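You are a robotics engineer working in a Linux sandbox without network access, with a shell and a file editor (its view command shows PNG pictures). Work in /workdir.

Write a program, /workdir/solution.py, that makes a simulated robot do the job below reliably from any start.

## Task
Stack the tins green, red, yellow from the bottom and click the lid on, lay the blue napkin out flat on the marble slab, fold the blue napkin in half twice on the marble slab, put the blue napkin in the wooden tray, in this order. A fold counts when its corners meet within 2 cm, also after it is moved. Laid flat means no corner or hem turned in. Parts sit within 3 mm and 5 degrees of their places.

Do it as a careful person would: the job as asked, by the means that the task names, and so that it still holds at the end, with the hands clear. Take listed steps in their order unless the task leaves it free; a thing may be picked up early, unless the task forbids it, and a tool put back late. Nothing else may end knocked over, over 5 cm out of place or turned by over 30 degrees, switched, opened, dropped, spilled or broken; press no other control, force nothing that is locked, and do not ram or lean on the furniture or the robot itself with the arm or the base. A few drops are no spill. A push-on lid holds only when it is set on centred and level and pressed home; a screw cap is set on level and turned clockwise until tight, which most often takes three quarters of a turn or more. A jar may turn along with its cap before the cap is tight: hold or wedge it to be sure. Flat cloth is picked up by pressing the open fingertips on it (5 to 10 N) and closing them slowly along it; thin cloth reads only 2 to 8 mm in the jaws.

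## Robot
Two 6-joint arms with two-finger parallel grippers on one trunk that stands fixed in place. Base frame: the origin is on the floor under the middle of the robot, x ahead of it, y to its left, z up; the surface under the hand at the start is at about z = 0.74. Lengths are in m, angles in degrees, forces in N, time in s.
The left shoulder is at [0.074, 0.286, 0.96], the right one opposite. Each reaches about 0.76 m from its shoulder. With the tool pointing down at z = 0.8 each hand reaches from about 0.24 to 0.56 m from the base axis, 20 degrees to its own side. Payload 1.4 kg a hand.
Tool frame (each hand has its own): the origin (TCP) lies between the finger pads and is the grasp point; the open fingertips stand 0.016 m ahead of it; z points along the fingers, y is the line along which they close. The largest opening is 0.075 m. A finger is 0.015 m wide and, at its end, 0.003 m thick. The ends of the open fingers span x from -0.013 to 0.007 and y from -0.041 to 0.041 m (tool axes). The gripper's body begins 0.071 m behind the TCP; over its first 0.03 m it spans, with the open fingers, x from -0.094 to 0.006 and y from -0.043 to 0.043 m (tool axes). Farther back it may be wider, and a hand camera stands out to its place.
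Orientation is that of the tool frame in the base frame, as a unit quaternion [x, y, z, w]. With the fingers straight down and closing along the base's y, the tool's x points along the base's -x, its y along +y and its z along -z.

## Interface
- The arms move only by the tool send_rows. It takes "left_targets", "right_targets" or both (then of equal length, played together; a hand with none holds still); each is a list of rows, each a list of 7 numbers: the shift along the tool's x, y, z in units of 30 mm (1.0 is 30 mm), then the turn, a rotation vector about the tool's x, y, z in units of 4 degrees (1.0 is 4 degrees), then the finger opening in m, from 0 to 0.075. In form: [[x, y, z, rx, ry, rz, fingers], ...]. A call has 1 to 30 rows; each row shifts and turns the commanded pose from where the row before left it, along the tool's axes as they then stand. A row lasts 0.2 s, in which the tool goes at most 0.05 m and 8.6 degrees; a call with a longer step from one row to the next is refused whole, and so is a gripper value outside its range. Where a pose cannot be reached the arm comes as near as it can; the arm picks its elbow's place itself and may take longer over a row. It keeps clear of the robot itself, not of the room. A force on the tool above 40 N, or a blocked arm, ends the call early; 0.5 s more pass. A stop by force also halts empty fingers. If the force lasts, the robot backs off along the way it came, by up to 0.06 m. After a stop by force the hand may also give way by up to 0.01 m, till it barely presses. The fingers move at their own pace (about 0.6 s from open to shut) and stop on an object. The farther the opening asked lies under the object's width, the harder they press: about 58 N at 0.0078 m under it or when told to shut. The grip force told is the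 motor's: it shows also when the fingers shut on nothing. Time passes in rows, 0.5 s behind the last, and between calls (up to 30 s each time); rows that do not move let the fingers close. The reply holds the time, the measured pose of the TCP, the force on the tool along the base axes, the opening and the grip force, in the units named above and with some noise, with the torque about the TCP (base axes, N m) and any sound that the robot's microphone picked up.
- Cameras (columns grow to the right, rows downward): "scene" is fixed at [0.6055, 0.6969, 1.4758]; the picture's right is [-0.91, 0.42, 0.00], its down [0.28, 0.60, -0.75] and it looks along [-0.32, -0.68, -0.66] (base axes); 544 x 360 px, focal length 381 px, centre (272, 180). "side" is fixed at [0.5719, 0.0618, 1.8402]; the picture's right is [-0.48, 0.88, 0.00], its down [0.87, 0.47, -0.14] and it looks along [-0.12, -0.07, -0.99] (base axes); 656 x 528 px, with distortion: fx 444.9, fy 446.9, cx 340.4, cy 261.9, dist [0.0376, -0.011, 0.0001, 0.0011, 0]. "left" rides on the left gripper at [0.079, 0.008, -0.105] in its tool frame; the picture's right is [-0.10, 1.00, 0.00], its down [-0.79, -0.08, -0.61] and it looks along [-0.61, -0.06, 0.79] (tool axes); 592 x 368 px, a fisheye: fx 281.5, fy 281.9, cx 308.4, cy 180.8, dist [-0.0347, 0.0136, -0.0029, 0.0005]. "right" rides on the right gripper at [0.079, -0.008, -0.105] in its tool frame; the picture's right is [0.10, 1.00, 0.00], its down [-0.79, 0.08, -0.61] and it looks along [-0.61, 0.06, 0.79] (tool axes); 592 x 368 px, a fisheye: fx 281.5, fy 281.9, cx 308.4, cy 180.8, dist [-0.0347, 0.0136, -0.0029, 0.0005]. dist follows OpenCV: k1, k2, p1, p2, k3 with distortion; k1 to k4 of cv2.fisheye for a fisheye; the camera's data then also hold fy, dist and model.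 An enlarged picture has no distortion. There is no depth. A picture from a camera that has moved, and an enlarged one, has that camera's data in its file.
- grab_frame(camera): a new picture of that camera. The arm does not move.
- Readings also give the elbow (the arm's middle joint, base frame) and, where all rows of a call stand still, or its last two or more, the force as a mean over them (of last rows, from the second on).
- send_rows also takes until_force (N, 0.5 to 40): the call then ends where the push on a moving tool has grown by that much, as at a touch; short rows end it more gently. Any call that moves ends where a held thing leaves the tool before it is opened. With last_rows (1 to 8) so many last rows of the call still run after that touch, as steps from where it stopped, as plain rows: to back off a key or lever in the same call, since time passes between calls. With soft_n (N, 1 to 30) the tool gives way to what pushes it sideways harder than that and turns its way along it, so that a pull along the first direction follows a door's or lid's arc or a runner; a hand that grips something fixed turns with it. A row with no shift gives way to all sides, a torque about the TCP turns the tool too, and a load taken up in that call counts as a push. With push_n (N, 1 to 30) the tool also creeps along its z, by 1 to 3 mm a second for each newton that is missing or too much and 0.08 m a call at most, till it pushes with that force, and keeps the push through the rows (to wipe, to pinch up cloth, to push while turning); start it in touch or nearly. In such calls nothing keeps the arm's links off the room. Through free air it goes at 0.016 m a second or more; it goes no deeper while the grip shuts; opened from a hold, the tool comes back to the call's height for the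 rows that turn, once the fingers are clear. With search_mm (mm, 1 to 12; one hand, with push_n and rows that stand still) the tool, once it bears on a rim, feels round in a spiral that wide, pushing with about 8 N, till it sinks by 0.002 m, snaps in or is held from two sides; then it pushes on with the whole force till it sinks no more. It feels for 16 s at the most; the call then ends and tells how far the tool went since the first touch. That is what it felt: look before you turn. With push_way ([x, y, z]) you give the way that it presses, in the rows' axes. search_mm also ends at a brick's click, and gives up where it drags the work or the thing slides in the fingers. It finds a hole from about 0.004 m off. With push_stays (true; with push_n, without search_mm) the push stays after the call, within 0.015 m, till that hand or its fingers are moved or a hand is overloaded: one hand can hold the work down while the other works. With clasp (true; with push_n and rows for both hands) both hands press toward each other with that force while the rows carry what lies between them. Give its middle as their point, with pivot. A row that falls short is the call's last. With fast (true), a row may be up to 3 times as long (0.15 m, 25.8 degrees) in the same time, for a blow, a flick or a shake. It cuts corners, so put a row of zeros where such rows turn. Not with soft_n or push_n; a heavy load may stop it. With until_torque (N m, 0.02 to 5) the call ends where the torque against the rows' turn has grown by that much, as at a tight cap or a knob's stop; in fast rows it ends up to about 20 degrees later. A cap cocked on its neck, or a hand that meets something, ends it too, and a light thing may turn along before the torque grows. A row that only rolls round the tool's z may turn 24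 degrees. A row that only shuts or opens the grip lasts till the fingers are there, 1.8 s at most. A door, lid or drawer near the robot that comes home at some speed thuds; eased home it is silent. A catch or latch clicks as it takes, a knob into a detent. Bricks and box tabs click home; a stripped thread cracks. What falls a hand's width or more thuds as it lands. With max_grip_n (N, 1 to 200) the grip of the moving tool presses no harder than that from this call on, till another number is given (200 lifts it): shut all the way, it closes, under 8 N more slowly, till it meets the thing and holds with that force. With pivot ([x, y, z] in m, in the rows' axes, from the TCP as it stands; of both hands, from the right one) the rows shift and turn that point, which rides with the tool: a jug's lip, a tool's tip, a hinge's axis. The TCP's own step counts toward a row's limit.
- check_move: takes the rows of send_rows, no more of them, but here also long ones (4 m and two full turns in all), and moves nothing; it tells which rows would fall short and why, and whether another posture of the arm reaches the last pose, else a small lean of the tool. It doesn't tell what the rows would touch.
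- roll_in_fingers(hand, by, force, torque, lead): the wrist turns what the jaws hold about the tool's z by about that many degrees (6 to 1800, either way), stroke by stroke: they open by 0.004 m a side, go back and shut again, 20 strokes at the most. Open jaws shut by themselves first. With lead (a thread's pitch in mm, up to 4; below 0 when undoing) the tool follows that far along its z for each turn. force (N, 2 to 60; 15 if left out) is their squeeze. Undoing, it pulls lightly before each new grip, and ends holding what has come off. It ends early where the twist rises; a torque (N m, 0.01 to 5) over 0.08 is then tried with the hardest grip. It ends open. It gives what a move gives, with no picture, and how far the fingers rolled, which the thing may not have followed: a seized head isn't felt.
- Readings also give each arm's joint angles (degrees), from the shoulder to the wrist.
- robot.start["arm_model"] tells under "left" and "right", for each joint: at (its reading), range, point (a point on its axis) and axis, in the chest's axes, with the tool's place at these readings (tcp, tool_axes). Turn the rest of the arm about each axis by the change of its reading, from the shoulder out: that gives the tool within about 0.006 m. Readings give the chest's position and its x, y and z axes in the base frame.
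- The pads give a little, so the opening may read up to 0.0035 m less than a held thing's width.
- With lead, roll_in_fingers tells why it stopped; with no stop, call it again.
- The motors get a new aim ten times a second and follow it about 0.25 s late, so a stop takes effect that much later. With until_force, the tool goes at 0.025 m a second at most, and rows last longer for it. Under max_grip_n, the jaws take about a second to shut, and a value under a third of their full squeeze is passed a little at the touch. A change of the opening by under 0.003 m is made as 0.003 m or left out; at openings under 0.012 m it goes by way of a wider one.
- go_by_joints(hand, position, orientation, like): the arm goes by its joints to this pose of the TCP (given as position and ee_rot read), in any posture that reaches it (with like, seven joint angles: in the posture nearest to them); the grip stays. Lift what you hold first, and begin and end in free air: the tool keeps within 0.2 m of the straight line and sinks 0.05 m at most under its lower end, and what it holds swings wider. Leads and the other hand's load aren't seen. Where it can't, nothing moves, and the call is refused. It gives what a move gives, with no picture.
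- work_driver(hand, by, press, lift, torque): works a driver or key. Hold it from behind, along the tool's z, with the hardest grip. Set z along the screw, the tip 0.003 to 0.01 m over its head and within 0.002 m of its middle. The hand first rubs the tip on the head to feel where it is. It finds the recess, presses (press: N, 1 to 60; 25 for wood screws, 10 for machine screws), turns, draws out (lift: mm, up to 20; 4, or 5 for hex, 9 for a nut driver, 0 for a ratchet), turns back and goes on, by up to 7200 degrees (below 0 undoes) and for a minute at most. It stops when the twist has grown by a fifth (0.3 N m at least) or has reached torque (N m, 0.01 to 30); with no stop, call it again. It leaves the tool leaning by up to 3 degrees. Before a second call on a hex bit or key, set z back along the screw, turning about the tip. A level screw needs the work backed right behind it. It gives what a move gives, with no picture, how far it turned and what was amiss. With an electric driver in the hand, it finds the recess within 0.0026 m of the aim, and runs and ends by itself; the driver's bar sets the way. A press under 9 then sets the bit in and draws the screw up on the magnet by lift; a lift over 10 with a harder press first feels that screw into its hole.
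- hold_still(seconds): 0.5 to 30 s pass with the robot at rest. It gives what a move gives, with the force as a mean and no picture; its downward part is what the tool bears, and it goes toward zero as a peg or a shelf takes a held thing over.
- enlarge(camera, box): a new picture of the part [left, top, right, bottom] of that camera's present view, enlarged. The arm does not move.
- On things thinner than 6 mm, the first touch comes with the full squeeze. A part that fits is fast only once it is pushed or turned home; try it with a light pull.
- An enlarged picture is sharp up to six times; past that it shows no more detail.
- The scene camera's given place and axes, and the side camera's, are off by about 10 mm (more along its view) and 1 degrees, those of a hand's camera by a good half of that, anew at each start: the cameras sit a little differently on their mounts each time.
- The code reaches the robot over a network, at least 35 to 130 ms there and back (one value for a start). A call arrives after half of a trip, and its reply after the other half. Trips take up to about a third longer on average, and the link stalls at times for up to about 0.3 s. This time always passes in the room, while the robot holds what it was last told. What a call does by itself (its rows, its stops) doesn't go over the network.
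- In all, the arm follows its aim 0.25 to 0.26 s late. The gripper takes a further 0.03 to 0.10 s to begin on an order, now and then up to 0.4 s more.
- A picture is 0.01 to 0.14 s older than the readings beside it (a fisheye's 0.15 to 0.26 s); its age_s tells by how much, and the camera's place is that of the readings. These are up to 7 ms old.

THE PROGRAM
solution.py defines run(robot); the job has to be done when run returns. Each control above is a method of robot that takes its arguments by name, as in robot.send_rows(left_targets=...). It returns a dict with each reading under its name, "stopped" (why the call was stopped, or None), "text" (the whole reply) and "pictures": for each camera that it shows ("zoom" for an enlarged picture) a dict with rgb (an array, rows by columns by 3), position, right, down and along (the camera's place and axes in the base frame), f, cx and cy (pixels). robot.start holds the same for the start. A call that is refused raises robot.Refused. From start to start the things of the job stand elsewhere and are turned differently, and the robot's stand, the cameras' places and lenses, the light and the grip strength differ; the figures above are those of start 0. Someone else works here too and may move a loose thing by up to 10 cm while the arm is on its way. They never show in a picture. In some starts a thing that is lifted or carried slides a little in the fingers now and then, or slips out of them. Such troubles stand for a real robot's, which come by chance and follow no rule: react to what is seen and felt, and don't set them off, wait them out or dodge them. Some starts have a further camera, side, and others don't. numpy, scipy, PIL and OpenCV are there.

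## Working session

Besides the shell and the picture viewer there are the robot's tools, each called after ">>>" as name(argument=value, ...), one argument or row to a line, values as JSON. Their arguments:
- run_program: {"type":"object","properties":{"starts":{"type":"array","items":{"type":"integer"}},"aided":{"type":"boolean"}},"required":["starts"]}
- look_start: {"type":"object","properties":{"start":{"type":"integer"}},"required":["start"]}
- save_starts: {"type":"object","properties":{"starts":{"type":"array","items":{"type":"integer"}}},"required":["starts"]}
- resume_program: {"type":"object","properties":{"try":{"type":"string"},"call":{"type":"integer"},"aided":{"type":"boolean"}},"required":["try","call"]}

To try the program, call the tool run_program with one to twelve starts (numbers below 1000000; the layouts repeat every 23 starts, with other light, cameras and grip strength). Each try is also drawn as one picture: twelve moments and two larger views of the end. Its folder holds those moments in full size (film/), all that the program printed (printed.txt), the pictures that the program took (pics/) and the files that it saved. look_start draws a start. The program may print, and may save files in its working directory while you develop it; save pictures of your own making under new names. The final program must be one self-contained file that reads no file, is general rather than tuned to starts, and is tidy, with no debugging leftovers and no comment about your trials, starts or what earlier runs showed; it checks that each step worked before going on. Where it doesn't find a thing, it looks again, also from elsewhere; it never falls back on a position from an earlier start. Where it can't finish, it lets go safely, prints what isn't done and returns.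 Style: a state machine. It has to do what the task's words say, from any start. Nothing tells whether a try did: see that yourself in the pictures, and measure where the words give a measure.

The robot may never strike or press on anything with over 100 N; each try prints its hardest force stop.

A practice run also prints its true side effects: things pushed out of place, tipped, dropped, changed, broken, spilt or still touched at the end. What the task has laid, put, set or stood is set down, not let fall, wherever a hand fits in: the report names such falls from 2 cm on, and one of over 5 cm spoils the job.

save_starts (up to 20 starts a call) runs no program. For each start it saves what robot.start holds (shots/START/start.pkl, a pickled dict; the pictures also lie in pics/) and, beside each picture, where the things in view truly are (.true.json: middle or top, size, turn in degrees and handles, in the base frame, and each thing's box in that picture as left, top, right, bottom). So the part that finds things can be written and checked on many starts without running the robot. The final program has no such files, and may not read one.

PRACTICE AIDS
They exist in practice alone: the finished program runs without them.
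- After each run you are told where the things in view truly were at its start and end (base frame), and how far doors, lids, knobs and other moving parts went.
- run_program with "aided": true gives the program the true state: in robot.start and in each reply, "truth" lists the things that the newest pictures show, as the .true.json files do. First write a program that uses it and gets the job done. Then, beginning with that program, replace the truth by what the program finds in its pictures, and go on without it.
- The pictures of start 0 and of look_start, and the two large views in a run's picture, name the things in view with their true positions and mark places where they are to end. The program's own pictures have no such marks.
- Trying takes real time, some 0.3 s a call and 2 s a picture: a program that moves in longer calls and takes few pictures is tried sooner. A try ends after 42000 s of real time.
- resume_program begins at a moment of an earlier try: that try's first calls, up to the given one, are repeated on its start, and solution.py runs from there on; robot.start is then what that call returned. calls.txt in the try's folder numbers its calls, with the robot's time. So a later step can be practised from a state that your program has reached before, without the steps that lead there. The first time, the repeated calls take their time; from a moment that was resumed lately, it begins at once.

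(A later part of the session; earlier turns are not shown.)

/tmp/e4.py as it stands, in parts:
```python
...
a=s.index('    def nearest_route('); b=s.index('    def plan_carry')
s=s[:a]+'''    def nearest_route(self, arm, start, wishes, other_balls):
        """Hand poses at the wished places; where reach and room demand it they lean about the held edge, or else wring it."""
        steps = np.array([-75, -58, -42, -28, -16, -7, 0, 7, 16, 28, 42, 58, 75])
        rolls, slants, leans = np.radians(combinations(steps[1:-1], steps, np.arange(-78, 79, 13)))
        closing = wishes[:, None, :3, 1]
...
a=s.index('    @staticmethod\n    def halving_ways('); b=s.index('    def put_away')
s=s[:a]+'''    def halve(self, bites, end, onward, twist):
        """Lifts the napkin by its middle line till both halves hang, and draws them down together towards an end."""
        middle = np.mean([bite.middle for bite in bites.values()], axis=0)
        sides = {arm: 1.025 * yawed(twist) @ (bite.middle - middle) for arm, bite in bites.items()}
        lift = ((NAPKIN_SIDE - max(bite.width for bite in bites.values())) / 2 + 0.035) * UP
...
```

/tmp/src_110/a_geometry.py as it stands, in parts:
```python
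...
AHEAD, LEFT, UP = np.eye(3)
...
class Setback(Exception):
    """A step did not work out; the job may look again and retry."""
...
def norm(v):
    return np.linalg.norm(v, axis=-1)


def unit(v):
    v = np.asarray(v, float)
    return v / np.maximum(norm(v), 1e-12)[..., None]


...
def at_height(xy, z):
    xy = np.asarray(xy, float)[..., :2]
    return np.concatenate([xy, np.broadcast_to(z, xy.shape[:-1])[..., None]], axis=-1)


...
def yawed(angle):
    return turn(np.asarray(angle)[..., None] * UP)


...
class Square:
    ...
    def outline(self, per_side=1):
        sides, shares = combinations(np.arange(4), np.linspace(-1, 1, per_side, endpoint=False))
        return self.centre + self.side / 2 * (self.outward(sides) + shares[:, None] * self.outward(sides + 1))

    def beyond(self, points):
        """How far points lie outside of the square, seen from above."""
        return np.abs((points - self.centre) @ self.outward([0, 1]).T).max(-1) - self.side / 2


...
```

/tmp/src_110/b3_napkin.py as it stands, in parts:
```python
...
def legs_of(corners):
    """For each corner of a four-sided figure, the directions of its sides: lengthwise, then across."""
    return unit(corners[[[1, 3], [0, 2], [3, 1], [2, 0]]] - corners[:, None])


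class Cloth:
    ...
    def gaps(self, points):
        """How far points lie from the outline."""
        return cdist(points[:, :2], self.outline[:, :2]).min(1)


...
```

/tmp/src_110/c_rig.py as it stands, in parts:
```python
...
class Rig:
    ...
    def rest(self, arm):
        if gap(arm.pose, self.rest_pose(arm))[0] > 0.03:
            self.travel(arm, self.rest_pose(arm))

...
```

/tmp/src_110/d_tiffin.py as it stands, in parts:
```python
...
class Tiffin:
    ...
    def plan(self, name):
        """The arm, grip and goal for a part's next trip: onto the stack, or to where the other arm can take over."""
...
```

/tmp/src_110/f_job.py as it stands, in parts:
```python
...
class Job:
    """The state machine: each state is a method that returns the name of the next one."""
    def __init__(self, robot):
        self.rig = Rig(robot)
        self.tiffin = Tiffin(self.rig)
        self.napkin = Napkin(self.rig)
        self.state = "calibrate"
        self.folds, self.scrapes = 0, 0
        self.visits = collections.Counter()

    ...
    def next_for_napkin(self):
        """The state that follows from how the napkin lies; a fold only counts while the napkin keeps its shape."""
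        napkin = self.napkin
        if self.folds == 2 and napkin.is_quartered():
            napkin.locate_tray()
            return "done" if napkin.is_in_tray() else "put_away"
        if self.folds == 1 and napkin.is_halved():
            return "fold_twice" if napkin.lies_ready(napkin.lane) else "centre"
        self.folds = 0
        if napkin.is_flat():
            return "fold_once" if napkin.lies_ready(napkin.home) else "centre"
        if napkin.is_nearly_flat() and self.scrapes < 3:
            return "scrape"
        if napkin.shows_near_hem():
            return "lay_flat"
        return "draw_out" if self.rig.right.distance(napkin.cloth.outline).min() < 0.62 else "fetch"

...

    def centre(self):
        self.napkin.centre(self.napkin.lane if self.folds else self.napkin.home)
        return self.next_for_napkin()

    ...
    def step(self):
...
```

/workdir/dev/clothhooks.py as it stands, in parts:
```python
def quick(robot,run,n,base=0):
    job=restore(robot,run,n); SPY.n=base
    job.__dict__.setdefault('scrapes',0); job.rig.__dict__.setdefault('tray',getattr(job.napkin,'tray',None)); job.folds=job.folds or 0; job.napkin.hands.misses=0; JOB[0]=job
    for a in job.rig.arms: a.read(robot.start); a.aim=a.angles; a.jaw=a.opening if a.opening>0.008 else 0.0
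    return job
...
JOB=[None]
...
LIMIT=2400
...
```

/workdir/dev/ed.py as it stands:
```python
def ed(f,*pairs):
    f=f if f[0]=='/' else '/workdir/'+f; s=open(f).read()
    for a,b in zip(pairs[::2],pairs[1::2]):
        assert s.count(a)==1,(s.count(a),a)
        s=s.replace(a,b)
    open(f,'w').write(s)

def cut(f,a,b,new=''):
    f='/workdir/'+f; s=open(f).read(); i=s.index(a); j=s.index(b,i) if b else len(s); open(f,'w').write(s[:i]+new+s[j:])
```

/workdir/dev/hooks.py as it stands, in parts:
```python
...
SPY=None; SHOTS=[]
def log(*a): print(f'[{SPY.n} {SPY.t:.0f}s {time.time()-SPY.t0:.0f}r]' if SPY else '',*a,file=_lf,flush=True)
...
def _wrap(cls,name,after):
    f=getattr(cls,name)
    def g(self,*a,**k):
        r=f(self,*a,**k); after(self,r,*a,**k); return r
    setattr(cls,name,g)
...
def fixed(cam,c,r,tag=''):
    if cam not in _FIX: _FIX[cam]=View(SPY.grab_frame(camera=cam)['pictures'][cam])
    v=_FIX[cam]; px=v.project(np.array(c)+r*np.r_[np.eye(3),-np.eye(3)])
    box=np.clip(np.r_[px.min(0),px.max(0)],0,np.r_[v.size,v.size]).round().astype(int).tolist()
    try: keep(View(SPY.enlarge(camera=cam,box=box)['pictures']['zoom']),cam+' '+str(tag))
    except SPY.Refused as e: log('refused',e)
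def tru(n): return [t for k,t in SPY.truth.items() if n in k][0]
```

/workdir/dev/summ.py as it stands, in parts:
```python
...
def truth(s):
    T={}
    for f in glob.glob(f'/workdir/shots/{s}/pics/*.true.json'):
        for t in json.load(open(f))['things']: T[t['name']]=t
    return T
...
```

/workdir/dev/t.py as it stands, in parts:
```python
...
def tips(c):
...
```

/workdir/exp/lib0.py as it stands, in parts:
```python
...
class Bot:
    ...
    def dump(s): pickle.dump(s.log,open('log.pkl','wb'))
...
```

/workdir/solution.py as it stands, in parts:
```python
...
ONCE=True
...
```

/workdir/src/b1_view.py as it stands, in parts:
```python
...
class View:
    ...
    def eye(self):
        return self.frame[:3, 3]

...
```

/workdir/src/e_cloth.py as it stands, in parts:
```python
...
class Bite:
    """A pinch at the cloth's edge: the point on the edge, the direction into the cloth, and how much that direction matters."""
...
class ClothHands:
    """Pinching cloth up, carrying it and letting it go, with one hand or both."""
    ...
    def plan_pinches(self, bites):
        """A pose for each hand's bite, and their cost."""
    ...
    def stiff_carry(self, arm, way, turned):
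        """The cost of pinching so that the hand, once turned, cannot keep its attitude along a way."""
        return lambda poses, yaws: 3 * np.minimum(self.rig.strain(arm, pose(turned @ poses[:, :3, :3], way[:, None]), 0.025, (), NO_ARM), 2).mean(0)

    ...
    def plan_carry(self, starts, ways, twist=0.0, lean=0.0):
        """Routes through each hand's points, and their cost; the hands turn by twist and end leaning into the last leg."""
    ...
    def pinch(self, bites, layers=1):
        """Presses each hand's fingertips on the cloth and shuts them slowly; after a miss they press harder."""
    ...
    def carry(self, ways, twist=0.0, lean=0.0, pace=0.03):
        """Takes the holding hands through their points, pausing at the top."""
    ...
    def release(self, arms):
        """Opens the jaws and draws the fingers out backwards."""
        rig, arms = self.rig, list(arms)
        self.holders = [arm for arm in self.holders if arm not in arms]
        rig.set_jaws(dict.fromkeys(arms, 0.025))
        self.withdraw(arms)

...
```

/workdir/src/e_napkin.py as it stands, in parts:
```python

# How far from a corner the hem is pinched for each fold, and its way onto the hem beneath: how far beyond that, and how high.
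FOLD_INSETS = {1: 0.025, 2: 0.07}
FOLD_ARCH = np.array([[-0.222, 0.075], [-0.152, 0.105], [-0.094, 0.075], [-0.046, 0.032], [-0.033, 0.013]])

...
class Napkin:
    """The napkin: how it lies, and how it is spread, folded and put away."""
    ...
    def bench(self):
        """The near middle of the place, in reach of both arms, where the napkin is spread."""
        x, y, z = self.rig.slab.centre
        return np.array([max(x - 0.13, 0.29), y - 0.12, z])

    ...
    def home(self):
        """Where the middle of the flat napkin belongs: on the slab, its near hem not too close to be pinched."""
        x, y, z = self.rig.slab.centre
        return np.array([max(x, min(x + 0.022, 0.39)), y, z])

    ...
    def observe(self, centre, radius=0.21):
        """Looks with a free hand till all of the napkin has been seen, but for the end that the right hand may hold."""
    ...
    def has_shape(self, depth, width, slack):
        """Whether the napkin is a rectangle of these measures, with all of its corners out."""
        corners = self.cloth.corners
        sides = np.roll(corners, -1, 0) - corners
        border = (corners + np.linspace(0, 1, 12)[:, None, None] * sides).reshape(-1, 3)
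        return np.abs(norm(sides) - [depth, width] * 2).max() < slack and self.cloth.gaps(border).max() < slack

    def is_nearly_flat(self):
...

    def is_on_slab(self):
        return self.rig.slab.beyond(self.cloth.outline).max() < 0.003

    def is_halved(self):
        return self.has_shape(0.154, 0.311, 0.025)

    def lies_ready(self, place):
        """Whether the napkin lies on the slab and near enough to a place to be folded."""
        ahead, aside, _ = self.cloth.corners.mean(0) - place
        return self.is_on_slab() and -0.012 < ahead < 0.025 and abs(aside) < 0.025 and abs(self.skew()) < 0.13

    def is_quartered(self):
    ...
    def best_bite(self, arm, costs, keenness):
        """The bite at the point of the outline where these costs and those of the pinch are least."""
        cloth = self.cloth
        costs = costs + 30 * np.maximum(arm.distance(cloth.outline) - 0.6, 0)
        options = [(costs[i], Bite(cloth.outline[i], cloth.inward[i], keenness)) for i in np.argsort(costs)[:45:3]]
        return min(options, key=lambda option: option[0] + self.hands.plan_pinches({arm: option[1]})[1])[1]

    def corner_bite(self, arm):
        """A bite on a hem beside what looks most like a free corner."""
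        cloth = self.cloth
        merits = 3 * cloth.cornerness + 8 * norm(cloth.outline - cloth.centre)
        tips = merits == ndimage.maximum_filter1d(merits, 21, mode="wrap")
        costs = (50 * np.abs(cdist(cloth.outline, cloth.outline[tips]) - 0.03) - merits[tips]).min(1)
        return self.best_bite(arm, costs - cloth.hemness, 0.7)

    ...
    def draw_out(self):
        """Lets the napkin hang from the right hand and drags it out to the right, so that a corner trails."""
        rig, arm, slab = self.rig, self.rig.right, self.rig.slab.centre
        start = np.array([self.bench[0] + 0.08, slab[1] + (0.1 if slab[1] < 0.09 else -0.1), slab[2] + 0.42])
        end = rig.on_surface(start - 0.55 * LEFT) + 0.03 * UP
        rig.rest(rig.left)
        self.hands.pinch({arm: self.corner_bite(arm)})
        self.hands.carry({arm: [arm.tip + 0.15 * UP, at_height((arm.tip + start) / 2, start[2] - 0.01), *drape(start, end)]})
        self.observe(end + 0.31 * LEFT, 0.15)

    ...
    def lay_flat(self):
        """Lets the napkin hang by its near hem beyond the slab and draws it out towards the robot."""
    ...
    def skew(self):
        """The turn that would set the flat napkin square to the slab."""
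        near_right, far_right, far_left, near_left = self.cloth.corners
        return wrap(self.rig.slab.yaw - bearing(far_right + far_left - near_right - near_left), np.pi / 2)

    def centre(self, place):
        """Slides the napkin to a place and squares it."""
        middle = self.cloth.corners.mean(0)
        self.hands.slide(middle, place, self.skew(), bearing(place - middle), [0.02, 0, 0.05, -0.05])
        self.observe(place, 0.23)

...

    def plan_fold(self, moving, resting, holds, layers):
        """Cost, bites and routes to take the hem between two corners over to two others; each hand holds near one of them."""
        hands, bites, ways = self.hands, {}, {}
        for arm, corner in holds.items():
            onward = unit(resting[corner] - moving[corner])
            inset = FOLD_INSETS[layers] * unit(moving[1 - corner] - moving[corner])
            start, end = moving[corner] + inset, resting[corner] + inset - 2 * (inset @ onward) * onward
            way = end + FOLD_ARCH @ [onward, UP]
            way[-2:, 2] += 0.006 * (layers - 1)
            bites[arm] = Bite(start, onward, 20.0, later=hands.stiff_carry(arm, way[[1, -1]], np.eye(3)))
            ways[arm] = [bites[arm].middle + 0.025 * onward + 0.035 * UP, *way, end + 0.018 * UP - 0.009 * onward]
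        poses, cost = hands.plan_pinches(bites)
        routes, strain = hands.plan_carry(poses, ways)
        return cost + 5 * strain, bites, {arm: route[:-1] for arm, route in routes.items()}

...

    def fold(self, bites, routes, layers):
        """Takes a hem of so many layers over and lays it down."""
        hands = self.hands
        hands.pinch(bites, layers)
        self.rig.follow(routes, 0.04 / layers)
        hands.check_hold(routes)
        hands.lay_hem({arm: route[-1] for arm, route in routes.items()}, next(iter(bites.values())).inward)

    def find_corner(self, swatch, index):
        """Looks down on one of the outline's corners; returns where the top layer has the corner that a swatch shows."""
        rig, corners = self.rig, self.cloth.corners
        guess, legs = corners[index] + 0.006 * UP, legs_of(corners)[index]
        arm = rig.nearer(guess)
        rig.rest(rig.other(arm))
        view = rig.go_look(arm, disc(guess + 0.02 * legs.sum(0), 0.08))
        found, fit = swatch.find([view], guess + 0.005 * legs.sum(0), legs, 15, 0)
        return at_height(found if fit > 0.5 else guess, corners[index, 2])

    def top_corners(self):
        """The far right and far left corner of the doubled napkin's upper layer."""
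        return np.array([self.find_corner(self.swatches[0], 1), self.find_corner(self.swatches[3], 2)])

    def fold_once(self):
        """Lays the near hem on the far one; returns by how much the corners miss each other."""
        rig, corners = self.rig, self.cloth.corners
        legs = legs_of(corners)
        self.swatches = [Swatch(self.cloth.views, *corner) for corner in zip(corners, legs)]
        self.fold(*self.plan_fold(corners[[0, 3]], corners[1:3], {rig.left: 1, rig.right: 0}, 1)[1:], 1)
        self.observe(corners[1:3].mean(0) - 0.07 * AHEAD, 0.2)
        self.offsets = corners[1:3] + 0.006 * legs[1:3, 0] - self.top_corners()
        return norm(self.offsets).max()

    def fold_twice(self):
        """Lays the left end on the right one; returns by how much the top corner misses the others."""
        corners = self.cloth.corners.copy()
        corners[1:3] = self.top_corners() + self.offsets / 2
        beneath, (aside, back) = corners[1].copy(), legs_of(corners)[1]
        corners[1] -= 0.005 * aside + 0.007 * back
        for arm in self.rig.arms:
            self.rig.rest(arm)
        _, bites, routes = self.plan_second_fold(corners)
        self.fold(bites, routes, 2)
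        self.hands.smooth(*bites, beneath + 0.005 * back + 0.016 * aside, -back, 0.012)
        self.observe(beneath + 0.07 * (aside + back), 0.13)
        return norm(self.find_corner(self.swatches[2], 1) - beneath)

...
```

```bash
cd /workdir && cat dev/hooks.py dev/jobhooks.py dev/clothhooks.py dev/ed.py dev/seq.py dev/v.py dev/vv.py dev/n.py dev/logs.sh
```

```text
# ================================================================ DEV HOOKS
import pickle, time, os, traceback, copy
np.set_printoptions(precision=4, suppress=True, linewidth=180)
_lf = open('log.txt', 'a') if '/runs/' in os.getcwd() else None
class Spy:
    def __init__(s, robot, n=0):
        s._r=robot; s.n=n; s.start=robot.start; s.Refused=robot.Refused; s.truth={}; s.t=robot.start.get('time',0); s.see(robot.start); s.t0=time.time(); print(time.strftime('%H:%M:%S'),file=_lf)
    def see(s,r):
        for t in r.get('truth') or []: s.truth[t['name']]=t
        s.t=r.get('time',s.t); s.last=r
    def __getattr__(s, name):
        f=getattr(s._r,name)
        def call(**k):
            s.n+=1; r=f(**k); s.see(r)
            extra=[l for l in r['text'].splitlines() if not l.startswith(('time','left_','right_','chest','taken')) and 'f, cx' not in l and 'joints allow' not in l]
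            if extra or r['stopped']: log('  REPLY',name,r['stopped'],extra,r.get('left_joint angles'),r.get('right_joint angles'))
            return r
        return call
SPY=None; SHOTS=[]
def log(*a): print(f'[{SPY.n} {SPY.t:.0f}s {time.time()-SPY.t0:.0f}r]' if SPY else '',*a,file=_lf,flush=True)
def keep(view,tag='',**k):
    v=copy.copy(view); v.rgb=view.rgb.clip(0,255).astype(np.uint8)
    os.makedirs('v',exist_ok=True); pickle.dump(dict(view=v.__dict__,tag=tag,n=SPY.n,truth=copy.deepcopy(SPY.truth),**k),open(f'v/{SPY.n:04d}.pkl','wb'))
def _wrap(cls,name,after):
    f=getattr(cls,name)
    def g(self,*a,**k):
        r=f(self,*a,**k); after(self,r,*a,**k); return r
    setattr(cls,name,g)
_keep=lambda rig,v,arm,*a,**k: keep(v,arm.name,hand=arm.pose,opening=arm.opening,slab=rig.slab.__dict__)
_wrap(Rig,'snapshot',_keep); _wrap(Rig,'look',_keep)
_FIX={}
def fixed(cam,c,r,tag=''):
    if cam not in _FIX: _FIX[cam]=View(SPY.grab_frame(camera=cam)['pictures'][cam])
    v=_FIX[cam]; px=v.project(np.array(c)+r*np.r_[np.eye(3),-np.eye(3)])
    box=np.clip(np.r_[px.min(0),px.max(0)],0,np.r_[v.size,v.size]).round().astype(int).tolist()
    try: keep(View(SPY.enlarge(camera=cam,box=box)['pictures']['zoom']),cam+' '+str(tag))
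    except SPY.Refused as e: log('refused',e)
def tru(n): return [t for k,t in SPY.truth.items() if n in k][0]
def rel(a,b):
    try: return ((np.array(tru(a)['centre'])-tru(b)['centre'])*1e3).round(1),tru(a)['tilt']
    except Exception: return ''
def _cg(t,v): h=t.held; log('  grip',t.load,(t.grip[:3,3]*1e3).round(1),'tilt',np.degrees(h[:2,2]).round(1),'open',t.carrier.opening)
_wrap(Tiffin,'check_grip',_cg)
_wrap(Tiffin,'plan',lambda t,r,n:log('PLAN',n,r[0].name,r[2]))
_wrap(Tiffin,'aim_at_stack',lambda t,r:log('  aimed',rel(t.load,t.stack[-1]),((t.held[:3,3]-t.places[t.stack[-1]])*1e3).round(1)))
_wrap(Tiffin,'refind',lambda t,r,a,n:log('  refind',n,r[:3,3],np.degrees(r[:2,2]).round(1)))
Job.note=lambda j,e:log('SETBACK',j.state,repr(e),[f.name for f in traceback.extract_tb(e.__traceback__) if f.name!='g'][1:])
def checkpoint(job):
    r=job.rig.robot; job.rig.robot=None; os.makedirs('ck',exist_ok=True)
    class P(pickle.Pickler):
        def persistent_id(s,o): return o.__name__ if isinstance(o,type) and globals().get(o.__name__) is o and o.__module__==Job.__module__ else None
    with open(f'ck/{SPY.n:04d}.pkl','wb') as f: P(f).dump((job,SPY.truth))
    job.rig.robot=r
def restore(robot,run,n):
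    global SPY
    class U(pickle.Unpickler):
        def persistent_load(s,name): return globals()[name]
    job,truth=U(open(f'/workdir/runs/{run}/ck/{n:04d}.pkl','rb')).load()
    SPY=job.rig.robot=Spy(robot,n); SPY.truth={**truth,**SPY.truth}
    return job
_wrap(Job,'step',lambda j,r:(log('STATE ->',j.state),checkpoint(j)))
RESUME=None
def main(job): job.run()
def run(robot):
    global SPY
    if RESUME: job=restore(robot,*RESUME)
    else: SPY=Spy(robot); job=Job(SPY)
    try: main(job)
    except Exception: log(traceback.format_exc())
    log('END')
def quick(robot,run,n,base=0):
    job=restore(robot,run,n); SPY.n=base
    job.__dict__.setdefault('scrapes',0); job.rig.__dict__.setdefault('tray',getattr(job.napkin,'tray',None)); job.folds=job.folds or 0; job.napkin.hands.misses=0; JOB[0]=job
    for a in job.rig.arms: a.read(robot.start); a.aim=a.angles; a.jaw=a.opening if a.opening>0.008 else 0.0
    return job
def nap(tag=''):
    t=tru('blue napkin'); c=np.array(t['own_corners']); log('NAP',tag,(c*1e3).round().astype(int).tolist(),'open',t['lies_open'],'top',t['top_z'],'jaws',[round(SPY.last[h+'_opening']*1e3,1) for h in HANDS if h+'_opening' in SPY.last]); return c
def desc(p): return f"yaw {np.degrees(bearing(-(turn_onto(p[:3, 2], -UP) @ p[:3, 0]))):.0f} z {p[:3,2].round(2)}"
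def close_up(rig,arm,r=0.06): rig.snapshot(arm,ring(arm.tip,r))
def script(f,*ck):
    global run
    def run(robot):
        job=quick(robot,*ck)
        try: f(job,job.rig,ClothHands(job.rig))
        except Exception: log(traceback.format_exc())
        log('END')
LASTN={}
def _ci(c,r,plan,views): LASTN['views']=list(views)
_wrap(Cloth,'__init__',_ci)
def _dump():
    os.makedirs('n',exist_ok=True); pickle.dump(LASTN['d'],open(f"n/{LASTN['d']['n']:04d}.pkl",'wb'))
def _obs(n,r,centre,*a):
    c=n.cloth; im=np.zeros(c.plan.points.shape,np.uint8)
    for v in LASTN['views'][::-1]:
        s=v.shows(c.plan.points); im[s]=v.sample(c.plan.points).clip(0,255)[s]
    t=SPY.truth.get('blue napkin'); sl=n.rig.slab; tc=None
    if t: tc=sl.centre+(np.array(t['own_corners'])-SPY.truth['marble slab']['top'])@yawed(sl.yaw).T
    who=[f.name for f in traceback.extract_stack() if f.name not in('g','_obs')][-1]
    LASTN['d']=dict(n=SPY.n,who=who,im=cv2.imencode('.png',im)[1],centre=c.plan.points.mean((0,1)),c=c.centre,outline=c.outline,hem=c.near_hem(),true=tc,open=t and t['lies_open'],bites=[],slab=sl.__dict__); _dump()
    log('  seen',who,len(LASTN['views']),'share',round(c.share,2),'hem',norm(np.diff(c.near_hem(),axis=0)).round(3),'open',t and t['lies_open'])
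_wrap(Napkin,'observe',_obs)
_pinch=ClothHands.pinch
def _pn(h,bites,*a):
    if 'd' in LASTN: LASTN['d']['bites']+=[(b.edge,b.inward) for b in bites.values()]; _dump()
    try: _pinch(h,bites,*a)
    finally: log('  drawn',[(a.name,round(a.opening*1e3,1),mm(a.tip-b.middle),desc(a.pose)) for a,b in bites.items()])
ClothHands.pinch=_pn
FILM=False
_follow=Rig.follow
def _fo(rig,routes,pace=0.03):
    r=np.array(list(routes.values())[0])
    if FILM and traceback.extract_stack()[-2].name=='carry' and r[:,2,3].max()>1.0:
        j=r[:,2,3].argmax()+1; _follow(rig,{a:q[:j] for a,q in routes.items()},pace)
        fixed('scene',np.mean([a.tip for a in routes],0)-0.16*UP,0.21,'hang'); routes={a:q[j:] for a,q in routes.items()}
    _follow(rig,routes,pace)
Rig.follow=_fo
Cloth.__getstate__=lambda c:{**c.__dict__,'views':[]}
Plan.__getstate__=lambda p:{**p.__dict__,'points':p.points.astype(np.float32)}
def _shape(j,r,*a):
    c=j.napkin.cloth
    try:
        co=c.corners; sides=np.roll(co,-1,0)-co; m=lambda x:(np.array(x)*1e3).round().astype(int).tolist()
        s=['sides',m(norm(sides)),'cg',m(c.gaps(co)),'eg',m(c.gaps((co+np.linspace(0.1,.9,12)[:,None,None]*sides).reshape(-1,3)).max())]
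        if 'blue napkin' in SPY.truth: tc=np.array(tru('blue napkin')['own_corners']); s+=['true',m(norm(np.roll(tc,-1,0)-tc)),m(norm(tc[:2]-tc[2:])),tru('blue napkin')['lies_open']]
        log('  SHAPE',j.state,'->',r,*s)
        if j.folds and 'blue napkin' in SPY.truth: nap()
    except Exception as e: log('  SHAPE',e)
_wrap(Job,'next_for_napkin',_shape)
def _sw(s,r,views,guess,legs,reach,margin):
    e=''
    if 'blue napkin' in SPY.truth: c=truec(JOB[0].rig); d=c-r[0]; e=mm(d[norm(d)<0.06])
    log('  swatch','top' if not margin else 'low','shift',mm(r[0]-guess)[:2],'fit',round(r[1],2),'true-found',e)
_wrap(Swatch,'find',_sw)
JOB=[None]
_step=Job.step
def _st(j): JOB[0]=j; _step(j)
Job.step=_st
LIMIT=2400
def _lim(j,r):
    if time.time()-SPY.t0>LIMIT and not j.folds: raise TimeoutError('dev limit')
_wrap(Job,'step',_lim)
def ed(f,*pairs):
    f=f if f[0]=='/' else '/workdir/'+f; s=open(f).read()
    for a,b in zip(pairs[::2],pairs[1::2]):
        assert s.count(a)==1,(s.count(a),a)
        s=s.replace(a,b)
    open(f,'w').write(s)

def cut(f,a,b,new=''):
    f='/workdir/'+f; s=open(f).read(); i=s.index(a); j=s.index(b,i) if b else len(s); open(f,'w').write(s[:i]+new+s[j:])
#!/usr/bin/env python3
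import sys,glob,re,os
for d in sorted(sum([glob.glob(f'/workdir/runs/{r}*') for r in sys.argv[1].split(',')],[])):
    out=[]
    for l in open(d+'/log.txt'):
        m=re.match(r'\[(\d+) (\d+)s (\d+)r\]',l)
        if m: n,t,r=m.groups()
        if 'STATE ->' in l:
            s=l.split()[-1]
            if s not in('move_part','stretch'): out.append(f'{s}@{n}')
        elif 'SETBACK' in l: out.append('!'+re.search(r'\(.(.*?).\) \[',l).group(1)[-95:].replace('the arm was stopped: ','').replace('; the commanded pose is now the measured one','')[-45:]+'!')
        elif 'Error' in l: out.append(l.strip()[:80])
    print(os.path.basename(d),f'{t}s {r}r:',' '.join(out))
#!/usr/bin/env python3
# v.py run lo hi [cols size tagfilter]
from lib import *
a=sys.argv[1:]
os.system("rm -f /workdir/view/v.png"); vs=views(a[0],int(a[1]),int(a[2])); cols=int(a[3]) if len(a)>3 else 4; sz=int(a[4]) if len(a)>4 else 400
if len(a)>5: vs=[d for d in vs if any(t in d['tag'] for t in a[5].split(','))]
vs=list({d['n']:d for d in vs}.values()); print(len(vs)); save('v',montage([label(u8(d['v'].rgb),f"{d['n']} {d['tag']}") for d in vs],cols,sz,sz))
#!/usr/bin/env python3
# vv.py runs(comma) slice cols size [tags]
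from lib import *
a=sys.argv[1:]; os.system("rm -f /workdir/view/v.png"); ims=[]
for r in sorted(sum([glob.glob(f'/workdir/runs/{x}')+glob.glob(f'/workdir/runs/{x}_*') for x in a[0].split(',')],[])):
    r=os.path.basename(r); fs=sorted(glob.glob(rundir(r)+'/v/*.pkl'))[-int(os.environ.get('LAST',60)):]
    vs=[d for d in map(lv,fs) if len(a)<5 or any(t in d['tag'] for t in a[4].split(','))]
    ims+=[label(cv2.resize(u8(d['v'].rgb),None,fx=int(a[3])/max(d['v'].size),fy=int(a[3])/max(d['v'].size),interpolation=cv2.INTER_AREA),f"{r.replace('_start','/')} {d['n']} {d['tag']}") for d in eval(f'vs[{a[1]}]')]
print(len(ims)); save('v',montage(ims,int(a[2]),int(a[3]),max(i.shape[0] for i in ims)))
#!/usr/bin/env python3
# n.py RUNGLOB cols size [who filter] [lo hi]
import sys,os; sys.path.insert(0,"/workdir/dev"); os.system("rm -f /workdir/view/v.png")
from lib import *
def recs(run):
    for r in sorted(set(sum([glob.glob(f'/workdir/runs/{a}')+glob.glob(f'/workdir/runs/{a}_*') for a in run.split(',')],[]))):
        for f in sorted(glob.glob(r+'/n/*.pkl')):
            d=pickle.load(open(f,'rb')); d['name']=os.path.basename(r).replace('_start','/'); yield d
def draw(d,size,R=0.23):
    im=cv2.imdecode(d['im'],1); o=d['outline']; c=(o.min(0)+o.max(0))/2; k=size/(2*R); h=(len(im)-1)/2000
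    px=lambda p:tuple(((np.array(p)-c)[:2]*k+size/2).round().astype(int).tolist())
    M=np.array([[k/1000,0,(d['centre'][0]-h-c[0])*k+size/2],[0,k/1000,(d['centre'][1]-h-c[1])*k+size/2]])
    im=cv2.warpAffine(cv2.GaussianBlur(im,(0,0),max(0.3,350/k)),M,(size,size))
    if d['true'] is not None:
        for i,p in enumerate(d['true']): cv2.circle(im,px(p),4,[(255,0,0),(255,255,0),(0,255,0),(255,0,255)][i],2)
    for e,i in d['bites']: cv2.line(im,px(e-0.01*i),px(e+0.028*i),(255,60,0),3)
    cv2.line(im,px(d['hem'][0]-0.008*AHEAD),px(d['hem'][1]-0.008*AHEAD),(0,255,0),1)
    for j,t in enumerate([f"{d['name']} {d['n']}",f"{d['who']} {d['open']}"]):
        for col,w in (((0,0,0),3),((255,255,255),1)): cv2.putText(im,t,(2,[11,size-4][j]),0,0.42,col,w,cv2.LINE_AA)
    return im
if __name__=='__main__':
    a=sys.argv[1:]; ds=[d for d in recs(a[0]) if (len(a)<4 or any(t in d['who'] for t in a[3].split(','))) and (len(a)<6 or int(a[4])<=d['n']<=int(a[5]))]
    print(len(ds)); save('v',montage([draw(d,int(a[2]),float(os.environ.get('R',0.23))) for d in ds],int(a[1])))
class Top:
    def __init__(s,im): s.im=im.astype(np.float32); s.glare=245
    def sample(s,p): return s.im
    def shows(s,p): return s.im.sum(-1)>0
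def cloth_of(d):
    im=cv2.imdecode(d['im'],1); return Cloth(Plan(d['centre'],(len(im)-1)/2000,0.001),[Top(im)])
#!/bin/bash
# logs.sh RUN [grep pattern] [width]
for d in /workdir/runs/$1*; do echo "== $(basename $d)"; grep -v "^    \|^$\|Traceback" $d/log.txt | grep -E "${2:-.}" | sed "s/np.float64//g" | cut -c1-${3:-170}; done
```

```bash
cd /workdir && dev/seq.py 111 | cut -c1-420; cat dev/t_fold.py; grep -h "STATE" runs/111_start21/log.txt | cut -c1-60 | tr '\n' ';'
```

```text
111_start21 723s 1789r: find_parts@72 !the green part is not where it was! find_parts@84 find_napkin@263 draw_out@267 draw_out@302 lay_flat@340 fold_once@360 fold_twice@391 !the cloth did not come up between the fingers! find_napkin@411 fold_twice@416 put_away@453 done@475
111_start23 664s 2011r: find_parts@72 find_napkin@279 draw_out@283 !the napkin cannot be pinched there! find_napkin@302 draw_out@306 draw_out@336 !the napkin slipped from the fingers! find_napkin@344 draw_out@347 !the cloth did not come up between the fingers! find_napkin@373 draw_out@377 draw_out@413 !the cloth did not come up between the fingers! find_napkin@421 draw_out@424 ! 6 (right hand): the held thing left th
111_start27 770s 2046r: find_parts@72 !the green part is not where it was! find_parts@88 find_napkin@248 draw_out@252 draw_out@283 lay_flat@315 scrape@334 scrape@356 scrape@378 lay_flat@401 scrape@418 scrape@439 scrape@461 lay_flat@482 scrape@502 if time.time()-SPY.t0>LIMIT and not j.folds: raise TimeoutError('dev limit') TimeoutError: dev limit
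111_start28 639s 1655r: find_parts@71 find_napkin@254 draw_out@258 draw_out@290 lay_flat@325 fold_once@345 fold_twice@372 !the cloth did not come up between the fingers! find_napkin@389 fold_twice@396 draw_out@434
111_start30 612s 2015r: find_parts@72 find_napkin@225 draw_out@229 draw_out@257 draw_out@289 fetch@319 find_napkin@328 draw_out@331 draw_out@358 if time.time()-SPY.t0>LIMIT and not j.folds: raise TimeoutError('dev limit') TimeoutError: dev limit
111_start32 734s 2146r: find_parts@72 find_napkin@295 draw_out@299 !the cloth did not come up between the fingers! find_napkin@308 draw_out@311 draw_out@341 draw_out@372 draw_out@399 lay_flat@428 centre@447 if time.time()-SPY.t0>LIMIT and not j.folds: raise TimeoutError('dev limit') TimeoutError: dev limit
111_start33 612s 2132r: find_parts@71 find_napkin@226 draw_out@230 draw_out@265 !the cloth did not come up between the fingers! find_napkin@290 draw_out@300 draw_out@332 draw_out@362 if time.time()-SPY.t0>LIMIT and not j.folds: raise TimeoutError('dev limit') TimeoutError: dev limit
111_start34 792s 2164r: find_parts@72 !the green part is not where it was! find_parts@84 find_napkin@219 draw_out@223 draw_out@254 draw_out@285 lay_flat@319 scrape@339 fold_once@361 centre@387 fold_twice@403 !the cloth did not come up between the fingers! find_napkin@419 centre@423 fold_twice@437 !the cloth did not come up between the fingers! find_napkin@450 fold_twice@457 !the cloth did not come up between the fing
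111_start36 1168s 1190r: !the right fingertips cannot be made out! calibrate@80 !the right fingertips cannot be made out! calibrate@161 !the right fingertips cannot be made out! calibrate@241 !the right fingertips cannot be made out! calibrate@321 !the right fingertips cannot be made out! calibrate@401 !the right fingertips cannot be made out! calibrate@481 !the right fingertips cannot be made out! calibrate@561 !the
111_start39 703s 2237r: find_parts@71 find_napkin@322 draw_out@326 !the napkin cannot be pinched there! find_napkin@344 draw_out@348 draw_out@378 !the napkin cannot be pinched there! find_napkin@397 draw_out@404 draw_out@432 !the napkin cannot be pinched there! find_napkin@451 draw_out@455 if time.time()-SPY.t0>LIMIT and not j.folds: raise TimeoutError('dev limit') TimeoutError: dev limit
111_start40 777s 2182r: find_parts@71 !the green part is not where it was! find_parts@121 find_napkin@295 draw_out@299 !the napkin cannot be pinched there! find_napkin@318 draw_out@322 draw_out@354 !the napkin cannot be pinched there! find_napkin@379 draw_out@383 !the napkin cannot be pinched there! find_napkin@402 draw_out@406 !the napkin cannot be pinched there! find_napkin@425 draw_out@429 lay_flat@464 scrape@485 
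111_start41 996s 2421r: find_parts@71 find_napkin@277 draw_out@281 draw_out@311 lay_flat@349 scrape@367 scrape@389 centre@412 scrape@426 centre@449 centre@463 centre@477 centre@491 lay_flat@505 fold_once@525 centre@554 centre@569 fold_twice@586 put_away@624 done@646
from lib import *
mm=lambda x:(np.array(x)*1e3).round().astype(int).tolist()
def recs(r):
    out=[]
    try:
        with open(r+'/rec.pkl','rb') as f:
            while 1: out.append(pickle.load(f))
    except (EOFError,FileNotFoundError): pass
    return out
if __name__=='__main__':
  for run in sys.argv[1].split(','):
    for r in sorted(glob.glob(f'/workdir/runs/{run}_*')):
        R=recs(r)
        for a,p,b in zip(R,R[1:],R[2:]):
            if (a['tag'],p['tag'],b['tag'])!=('before','pinched','after'): continue
            for h,(edge,inw) in a['bites'].items():
                t=a['true']; F=np.array([inw,np.cross(UP,inw),UP]).T; land=a['routes'][h][-1][:3,3]; end=at_height(land+0.033*inw,edge[2])
                L=a['layers']; mv=np.argsort(norm(t-edge))[:L]; rs=np.argsort(norm(t-end))[:L]
                s=f"{os.path.basename(r)} L{L} {h[0]} jaw {p['jaws'][h]*1e3:.1f} tip {mm((p['tips'][h][:3,3]-edge)@F)} z {p['tips'][h][:3,2].round(1)} {a['routes'][h][-1][:3,2].round(1)}"
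                for i in mv:
                    u=(t[i]-edge)@F; w=(b['true'][i]-end)@F
                    s+=f" | c {mm(u)} pin {mm((p['true'][i]-edge)@F)} EXEC {mm(w-u*[-1,1,0])}"
                s+=f" | rest pin {mm(((p['true']-t)@F)[rs[0],:2])} all {[mm(((b['true']-t)@F)[i,:2]) for i in rs]}"
                print(s.replace(', ',','))
[72 89s 89r] STATE -> find_parts;[80 109s 105r] STATE -> move_part;[84 116s 111r] STATE -> find_parts;[91 126s 120r] STATE -> move_part;[137 179s 187r] STATE -> move_part;[179 221s 242r] STATE -> move_part;[216 258s 307r] STATE -> move_part;[263 306s 371r] STATE -> find_napkin;[267 313s 377r] STATE -> draw_out;[284 352s 599r] STATE -> stretch;[302 392s 781r] STATE -> draw_out;[325 434s 981r] STATE -> stretch;[340 468s 1116r] STATE -> lay_flat;[360 518s 1282r] STATE -> fold_once;[391 573s 1409r] STATE -> fold_twice;[411 610s 1476r] STATE -> find_napkin;[416 619s 1484r] STATE -> fold_twice;[453 684s 1641r] STATE -> put_away;[475 723s 1788r] STATE -> done;
```

```bash
cd /workdir && cat > /tmp/e1.py <<'EOF'
import sys; sys.path.insert(0,'/workdir/dev')
from ed import *
f='src/e_napkin.py'
ed(f,'''        """Whether the napkin is a rectangle of these measures, with all of its corners out."""
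        corners = self.cloth.corners
        sides = np.roll(corners, -1, 0) - corners
        border = (corners + np.linspace(0, 1, 12)[:, None, None] * sides).reshape(-1, 3)
        return np.abs(norm(sides) - [depth, width] * 2).max() < slack and self.cloth.gaps(border).max() < slack
''','''        """Whether the napkin is a rectangle of these measures, with no hem or corner in by more than a slack."""
        corners = self.cloth.corners
        sides = np.roll(corners, -1, 0) - corners
        border = (corners + np.linspace(0, 1, 12)[:, None, None] * sides).reshape(-1, 3)
        lacks = [depth, width] * 2 - norm(sides)
        return lacks.min() > -0.03 and max(lacks.max(), self.cloth.gaps(border).max()) < slack
''','''    def is_on_slab(self):
        return self.rig.slab.beyond(self.cloth.outline).max() < 0.003

''','','''    def lies_ready(self, place):
        """Whether the napkin lies on the slab and near enough to a place to be folded."""
        ahead, aside, _ = self.cloth.corners.mean(0) - place
        return self.is_on_slab() and -0.012 < ahead < 0.025 and abs(aside) < 0.025 and abs(self.skew()) < 0.13
''','''    def misplacement(self, place):
        """How far the napkin lies off the slab or off the place where it is folded; up to 1 does no harm."""
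        ahead, aside, _ = self.cloth.corners.mean(0) - place
        overhang = self.rig.slab.beyond(self.cloth.outline).max()
        return max(overhang / 0.004, -ahead / 0.015, ahead / 0.025, abs(aside) / 0.025, abs(self.skew()) / 0.13)
''','for i in np.argsort(costs)[:45:3]]','for i in np.argsort(costs)[:80:4]]',
'''        costs = (50 * np.abs(cdist(cloth.outline, cloth.outline[tips]) - 0.03) - merits[tips]).min(1)
''','''        merits = merits[tips] + self.rig.random.normal(0, 0.3, tips.sum())
        costs = (50 * np.abs(cdist(cloth.outline, cloth.outline[tips]) - 0.03) - merits).min(1)
''','[self.bench[0] + 0.08, slab[1] + (0.1 if slab[1] < 0.09 else -0.1), slab[2] + 0.42]','[self.bench[0] + 0.06, min(slab[1] + 0.13, 0.19), slab[2] + 0.42]','start - 0.55 * LEFT','start - 0.52 * LEFT')
cut(f,'    def plan_fold(','    def fold(self','''    def plan_fold(self, moves, layers):
        """Cost, bites and routes by which each hand takes a point on a hem over to another point."""
        hands, bites, ways = self.hands, {}, {}
        depth, dip, pull = (PP['depth'], PP['dip'], PP['pull']) if layers == 1 else (0.032, (5, 8, 3)[hands.misses % 3], 0.012)
        for arm, (start, end) in moves.items():
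            onward = unit(end - start)
            way = end + (FOLD_ARCH - [depth, 0]) @ [onward, UP]
            way[-2:, 2] += 0.006 * (layers - 1) + PP['high']
            bites[arm] = Bite(start, onward, 20.0, depth, np.radians(dip), hands.stiff_carry(arm, way[[1, -1]], np.eye(3)))
            landing = way[-1] + pull * onward
            ways[arm] = [bites[arm].middle + 0.025 * onward + 0.035 * UP, *way, landing, landing + 0.005 * UP + 0.024 * onward]
        poses, cost = hands.plan_pinches(bites)
        routes, strain = hands.plan_carry(poses, ways)
        return cost + 5 * strain, bites, {arm: route[:-1] for arm, route in routes.items()}

    def plan_first_fold(self, corners):
        insets = np.array([[PP['inset']], [PP['inset'] - PP['widen']], [PP['inset'] - PP['widen']], [PP['inset']]])
        near_right, far_right, far_left, near_left = corners + insets * legs_of(corners)[:, 1]
        return self.plan_fold({self.rig.left: (near_left, far_left), self.rig.right: (near_right, far_right)}, 1)

    def plan_second_fold(self, corners):
        move = 0.55 * corners[2] + 0.45 * corners[3], 0.58 * corners[1] + 0.42 * corners[0]
        return min((self.plan_fold({arm: move}, 2) for arm in self.rig.arms), key=lambda plan: plan[0])

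''')
ed(f,'''# How far from a corner the hem is pinched for each fold, and its way onto the hem beneath: how far beyond that, and how high.
FOLD_INSETS = {1: 0.025, 2: 0.07}
FOLD_ARCH = np.array([[-0.222, 0.075], [-0.152, 0.105], [-0.094, 0.075], [-0.046, 0.032], [-0.033, 0.013]])''',
'''# The way of a hem onto the hem beneath: how far beyond that, and how high.
FOLD_ARCH = np.array([[-0.194, 0.075], [-0.124, 0.105], [-0.066, 0.075], [-0.018, 0.032], [-0.005, 0.013]])''',
'''        rig, corners = self.rig, self.cloth.corners
        legs = legs_of(corners)
''','''        corners = self.cloth.corners
        legs = legs_of(corners)
''','self.plan_fold(corners[[0, 3]], corners[1:3], {rig.left: 1, rig.right: 0}, 1)[1:]','self.plan_first_fold(corners)[1:]',
'''        corners = self.cloth.corners.copy()
        corners[1:3] = self.top_corners() + self.offsets / 2
        beneath, (aside, back) = corners[1].copy(), legs_of(corners)[1]
        corners[1] -= 0.005 * aside + 0.007 * back
''','''        corners = self.cloth.corners
        beneath, (aside, back) = corners[1], legs_of(corners)[1]
''')
f='src/f_job.py'
ed(f,'self.folds, self.scrapes = 0, 0','self.folds, self.scrapes, self.leeway = 0, 0, 1.0',
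'napkin.lies_ready(napkin.lane)','napkin.misplacement(napkin.lane) < self.leeway','napkin.lies_ready(napkin.home)','napkin.misplacement(napkin.home) < self.leeway',
'''        self.scrapes = 0
        self.napkin.lay_flat()''','''        self.scrapes, self.leeway = 0, 1.0
        self.napkin.lay_flat()''','''    def centre(self):
''','''    def centre(self):
        self.leeway += 0.4
''')
EOF
python3 /tmp/e1.py
cat > exp/common.py <<'EOF'
mm=lambda x:(np.array(x)*1e3).round().astype(int).tolist()
PP=dict(adv=0.5,pre=1.5,depth=0.028,dip=2,pull=0.008,high=0.0,inset=0.025,widen=0.002)
def runno(): return int(os.getcwd().split('/runs/')[1][:3])
def truec(rig):
    sl=rig.slab; return sl.centre+(np.array(tru('blue napkin')['own_corners'])-SPY.truth['marble slab']['top'])@yawed(sl.yaw).T
def spread4(tag=''):
    if 'blue napkin' not in SPY.truth: return
    c=np.array(tru('blue napkin')['own_corners']); d=cdist(c,c)[np.triu_indices(4,1)]; log('SPREAD',tag,mm(d[d<0.15]),mm(c-[0,0,0.75]),'top',mm(tru('blue napkin')['top_z']-0.75))
MOMENTS={}
def moment(run,ck,call=None):
    for l in open(f'/workdir/runs/{run}/calls.txt'):
        if l.split()[0]==str(call or ck): MOMENTS[float(l.split()[1])]=(run,ck,call or ck)
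def moment2(run,ck,run2,call):
    for l in open(f'/workdir/runs/{run2}/calls.txt'):
        if l.split()[0]==str(call): MOMENTS[float(l.split()[1])]=(run,ck,call)
def auto(f):
    global run
    def run(robot):
        k=min(MOMENTS,key=lambda k:abs(k-robot.start['time'])); job=quick(robot,*MOMENTS[k]); log('FROM',MOMENTS[k]); job.__dict__.setdefault('leeway',1.0)
        try: f(job,job.rig,job.napkin)
        except Exception: log(traceback.format_exc())
        log('END')
_ra=ClothHands.lay_hem
def _ra2(h,ways,onward):
    rec('landed',h.rig); _ra(h,ways,onward); spread4('released')
ClothHands.lay_hem=_ra2
STOP=(); ONCE=True
def main(job):
    while job.state!='done' and job.visits[job.state]<30 and job.state not in STOP:
        s=job.state; job.visits[s]+=1; job.step()
        if s in('fold_once','fold_twice','put_away'):
            fixed('scene',job.napkin.cloth.centre,0.14 if s=='fold_once' else 0.1,s); spread4(s)
            if ONCE and (s=='put_away' and job.state!='find_napkin' or not job.folds and job.state!='find_napkin'): break
def onward(job,rig,n): job.state='find_napkin'; main(job)
def relc(rig,tag,ref=2):
    c=truec(rig); d=cdist(c,c).max(); log('REL',tag,mm(c-at_height(c[ref],rig.slab.centre[2])),'max3',mm(d),'max2',mm(cdist(c[:,:2],c[:,:2]).max()),'ref',mm(c[ref,:2]),'top',mm(tru('blue napkin')['top_z']-0.75))
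_wrap(ClothHands,'smooth',lambda h,*a:(spread4('smoothed'),rec('smoothed',h.rig)))
_rel=ClothHands.release
def _rel2(h,arms): arms=list(arms); log('  release at',[round(a.opening*1e3,1) for a in arms]); _rel(h,arms)
ClothHands.release=_rel2
def rec(tag,rig,**k):
    if 'blue napkin' in SPY.truth: pickle.dump(dict(tag=tag,n=SPY.n,true=truec(rig),top=tru('blue napkin')['top_z'],pp=dict(PP),tips={a.name:a.pose for a in rig.arms},jaws={a.name:a.opening for a in rig.arms},**k),open('rec.pkl','ab'))
_fold=Napkin.fold
def _fold2(n,bites,routes,layers):
    rec('before',n.rig,layers=layers,state=JOB[0].state,est=n.cloth.corners,bites={a.name:(b.edge,b.inward) for a,b in bites.items()},routes={a.name:r for a,r in routes.items()},sw=[s.tints for s in n.swatches])
    _fold(n,bites,routes,layers); rec('after',n.rig)
Napkin.fold=_fold2
_wrap(ClothHands,'pinch',lambda h,*a:rec('pinched',h.rig))
_wrap(Swatch,'find',lambda s,r,views,guess,legs,*a:rec('find',JOB[0].rig,guess=guess,legs=legs,tints=s.tints,found=r,est=JOB[0].napkin.cloth.corners))
_wrap(Napkin,'put_away',lambda n,r:n.find_corner(n.swatches[2],1))
EOF
cat > exp/loop1.py <<'EOF'
FOLD_TOLERANCE=np.inf; LIMIT=4500; LOOP=4300; ONCE=False
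RND=np.random.default_rng()
def unfold(job):
    n=job.napkin; rig=job.rig; c=n.cloth.corners; h=n.hands
    job.tries=getattr(job,'tries',0)+1
    if job.tries>4: job.tries=0; job.folds=0; return 'draw_out'
    PP.update(adv=0.5,pre=1.5,depth=0.028,dip=getattr(job,'udip',0.01),pull=0.006,high=0.002)
    nr,fr,fl,nl=c+0.055*legs_of(c)[:,1]
    _,bites,routes=n.plan_fold({rig.left:(fl,fl+0.31*unit(nl-fl)),rig.right:(fr,fr+0.31*unit(nr-fr))},1)
    n.fold(bites,routes,1); job.folds=0; job.tries=0; job.scrapes=1; job.leeway=1.0
    n.observe(rig.slab.centre,0.23); return job.next_for_napkin()
Job.unfold=unfold
def _top_only(h,r,bites,*a):
    if JOB[0].state=='unfold' and max(a.opening for a in bites)>0.0027:
        JOB[0].udip=PP['dip']-2; h.release(bites); raise Setback('caught two layers')
_wrap(ClothHands,'pinch',_top_only)
_nx=Job.next_for_napkin
def _nx2(job):
    s=_nx(job)
    if job.folds==1 and time.time()-SPY.t0<LOOP: return 'unfold' if job.napkin.cloth.corners[1:3,0].mean()<0.558 else 'near'
    return s
Job.next_for_napkin=_nx2
Job.near=lambda job:(job.napkin.centre(np.r_[0.465,job.napkin.home[1:]]),job.next_for_napkin())[1]
Napkin.home=property(lambda n:np.r_[min(n.rig.slab.centre[0]+0.022,0.39),n.rig.slab.centre[1:]])
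_f1=Job.fold_once
def _f1b(job):
    u=RND.uniform
    PP.update(adv=u(0.45,0.65),pre=u(0,2.5),depth=RND.choice([0.022,0.028]),dip=2,pull=u(0,0.022),high=u(-0.003,0.003),inset=RND.choice([0.014,0.025]),widen=u(0,0.006))
    log('PP',{k:round(float(v),4) for k,v in PP.items()})
    try: return _f1(job)
    finally: PP.update(adv=0.5,pre=1.5,high=0)
Job.fold_once=_f1b
EOF
cat > exp/k.py <<'EOF'
moment('099_start15',322)
def f(job,rig,n):
    r=runno(); h=n.hands; c=n.cloth.corners
    nr,fr,fl,nl=c+0.055*legs_of(c)[:,1]
    rig.rest(rig.right)
    h.pinch({rig.left:Bite(fl,unit(nl-fl),20.0,0.028,np.radians({116:0.01,117:-3}[r]))}); spread4('pinched')
    h.carry({rig.left:[rig.left.tip+[-0.03,0,0.04]]}); spread4('lifted')
auto(f)
EOF
dev/x.sh exp/common.py exp/k.py; python3 -c "import solution"
```

```text
(no output)
```

>>> resume_program(
  try="099_start15",
  call=322,
  aided=true,
)

```text
start 15: the program ran to its end; ended at 461 s after 9 calls; force stops 0; side effects: lunch napkin is still touched; picture: runs/116_start15/film.png
truly, at the start (base frame, m): green tiffin tin middle [0.295, 0.54, 0.763], turned -90.0 degrees; red tiffin tin middle [0.307, 0.056, 0.763], turned -113.0 degrees; yellow tiffin tin middle [0.277, 0.66, 0.763], turned 119.0 degrees; tiffin lid middle [0.272, -0.083, 0.754], turned 131.0 degrees; blue napkin middle [0.556, 0.024, 0.76], its own corners [[0.559, 0.053, 0.741], [0.631, -0.002, 0.742], [0.59, 0.061, 0.778], [0.464, 0.024, 0.741]], 21% lying open; marble slab top [0.41, 0.29, 0.75], turned -90.0 degrees; lunch tray top [0.468, 0.6, 0.745], turned -89.0 degrees; wooden tray middle [0.468, 0.6, 0.751], turned -89.0 degrees
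truly, at the end (base frame, m): green tiffin tin middle [0.295, 0.54, 0.763], turned -90.0 degrees; red tiffin tin middle [0.295, 0.541, 0.803], turned -43.0 degrees; yellow tiffin tin middle [0.295, 0.542, 0.843], turned 121.0 degrees; tiffin lid middle [0.295, 0.542, 0.874], turned -148.0 degrees; blue napkin middle [0.472, 0.29, 0.755], its own corners [[0.51, 0.443, 0.79], [0.528, 0.452, 0.751], [0.566, 0.15, 0.751], [0.562, 0.149, 0.751]], 48% lying open; marble slab top [0.41, 0.29, 0.75], turned -90.0 degrees; lunch tray top [0.468, 0.6, 0.745], turned -89.0 degrees; wooden tray middle [0.468, 0.6, 0.751], turned -89.0 degrees
```

>>> resume_program(
  try="099_start15",
  call=322,
  aided=true,
)

```text
start 15: the program ran to its end; ended at 460 s after 8 calls; force stops 0; side effects: lunch napkin is still touched; picture: runs/117_start15/film.png
truly, at the start (base frame, m): green tiffin tin middle [0.295, 0.54, 0.763], turned -90.0 degrees; red tiffin tin middle [0.307, 0.056, 0.763], turned -113.0 degrees; yellow tiffin tin middle [0.277, 0.66, 0.763], turned 119.0 degrees; tiffin lid middle [0.272, -0.083, 0.754], turned 131.0 degrees; blue napkin middle [0.556, 0.024, 0.76], its own corners [[0.559, 0.053, 0.741], [0.631, -0.002, 0.742], [0.59, 0.061, 0.778], [0.464, 0.024, 0.741]], 21% lying open; marble slab top [0.41, 0.29, 0.75], turned -90.0 degrees; lunch tray top [0.468, 0.6, 0.745], turned -89.0 degrees; wooden tray middle [0.468, 0.6, 0.751], turned -89.0 degrees
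truly, at the end (base frame, m): green tiffin tin middle [0.295, 0.54, 0.763], turned -90.0 degrees; red tiffin tin middle [0.295, 0.541, 0.803], turned -43.0 degrees; yellow tiffin tin middle [0.295, 0.542, 0.843], turned 121.0 degrees; tiffin lid middle [0.295, 0.542, 0.874], turned -148.0 degrees; blue napkin middle [0.471, 0.291, 0.754], its own corners [[0.497, 0.445, 0.79], [0.526, 0.456, 0.751], [0.566, 0.151, 0.751], [0.562, 0.149, 0.751]], 49% lying open; marble slab top [0.41, 0.29, 0.75], turned -90.0 degrees; lunch tray top [0.468, 0.6, 0.745], turned -89.0 degrees; wooden tray middle [0.468, 0.6, 0.751], turned -89.0 degrees
```

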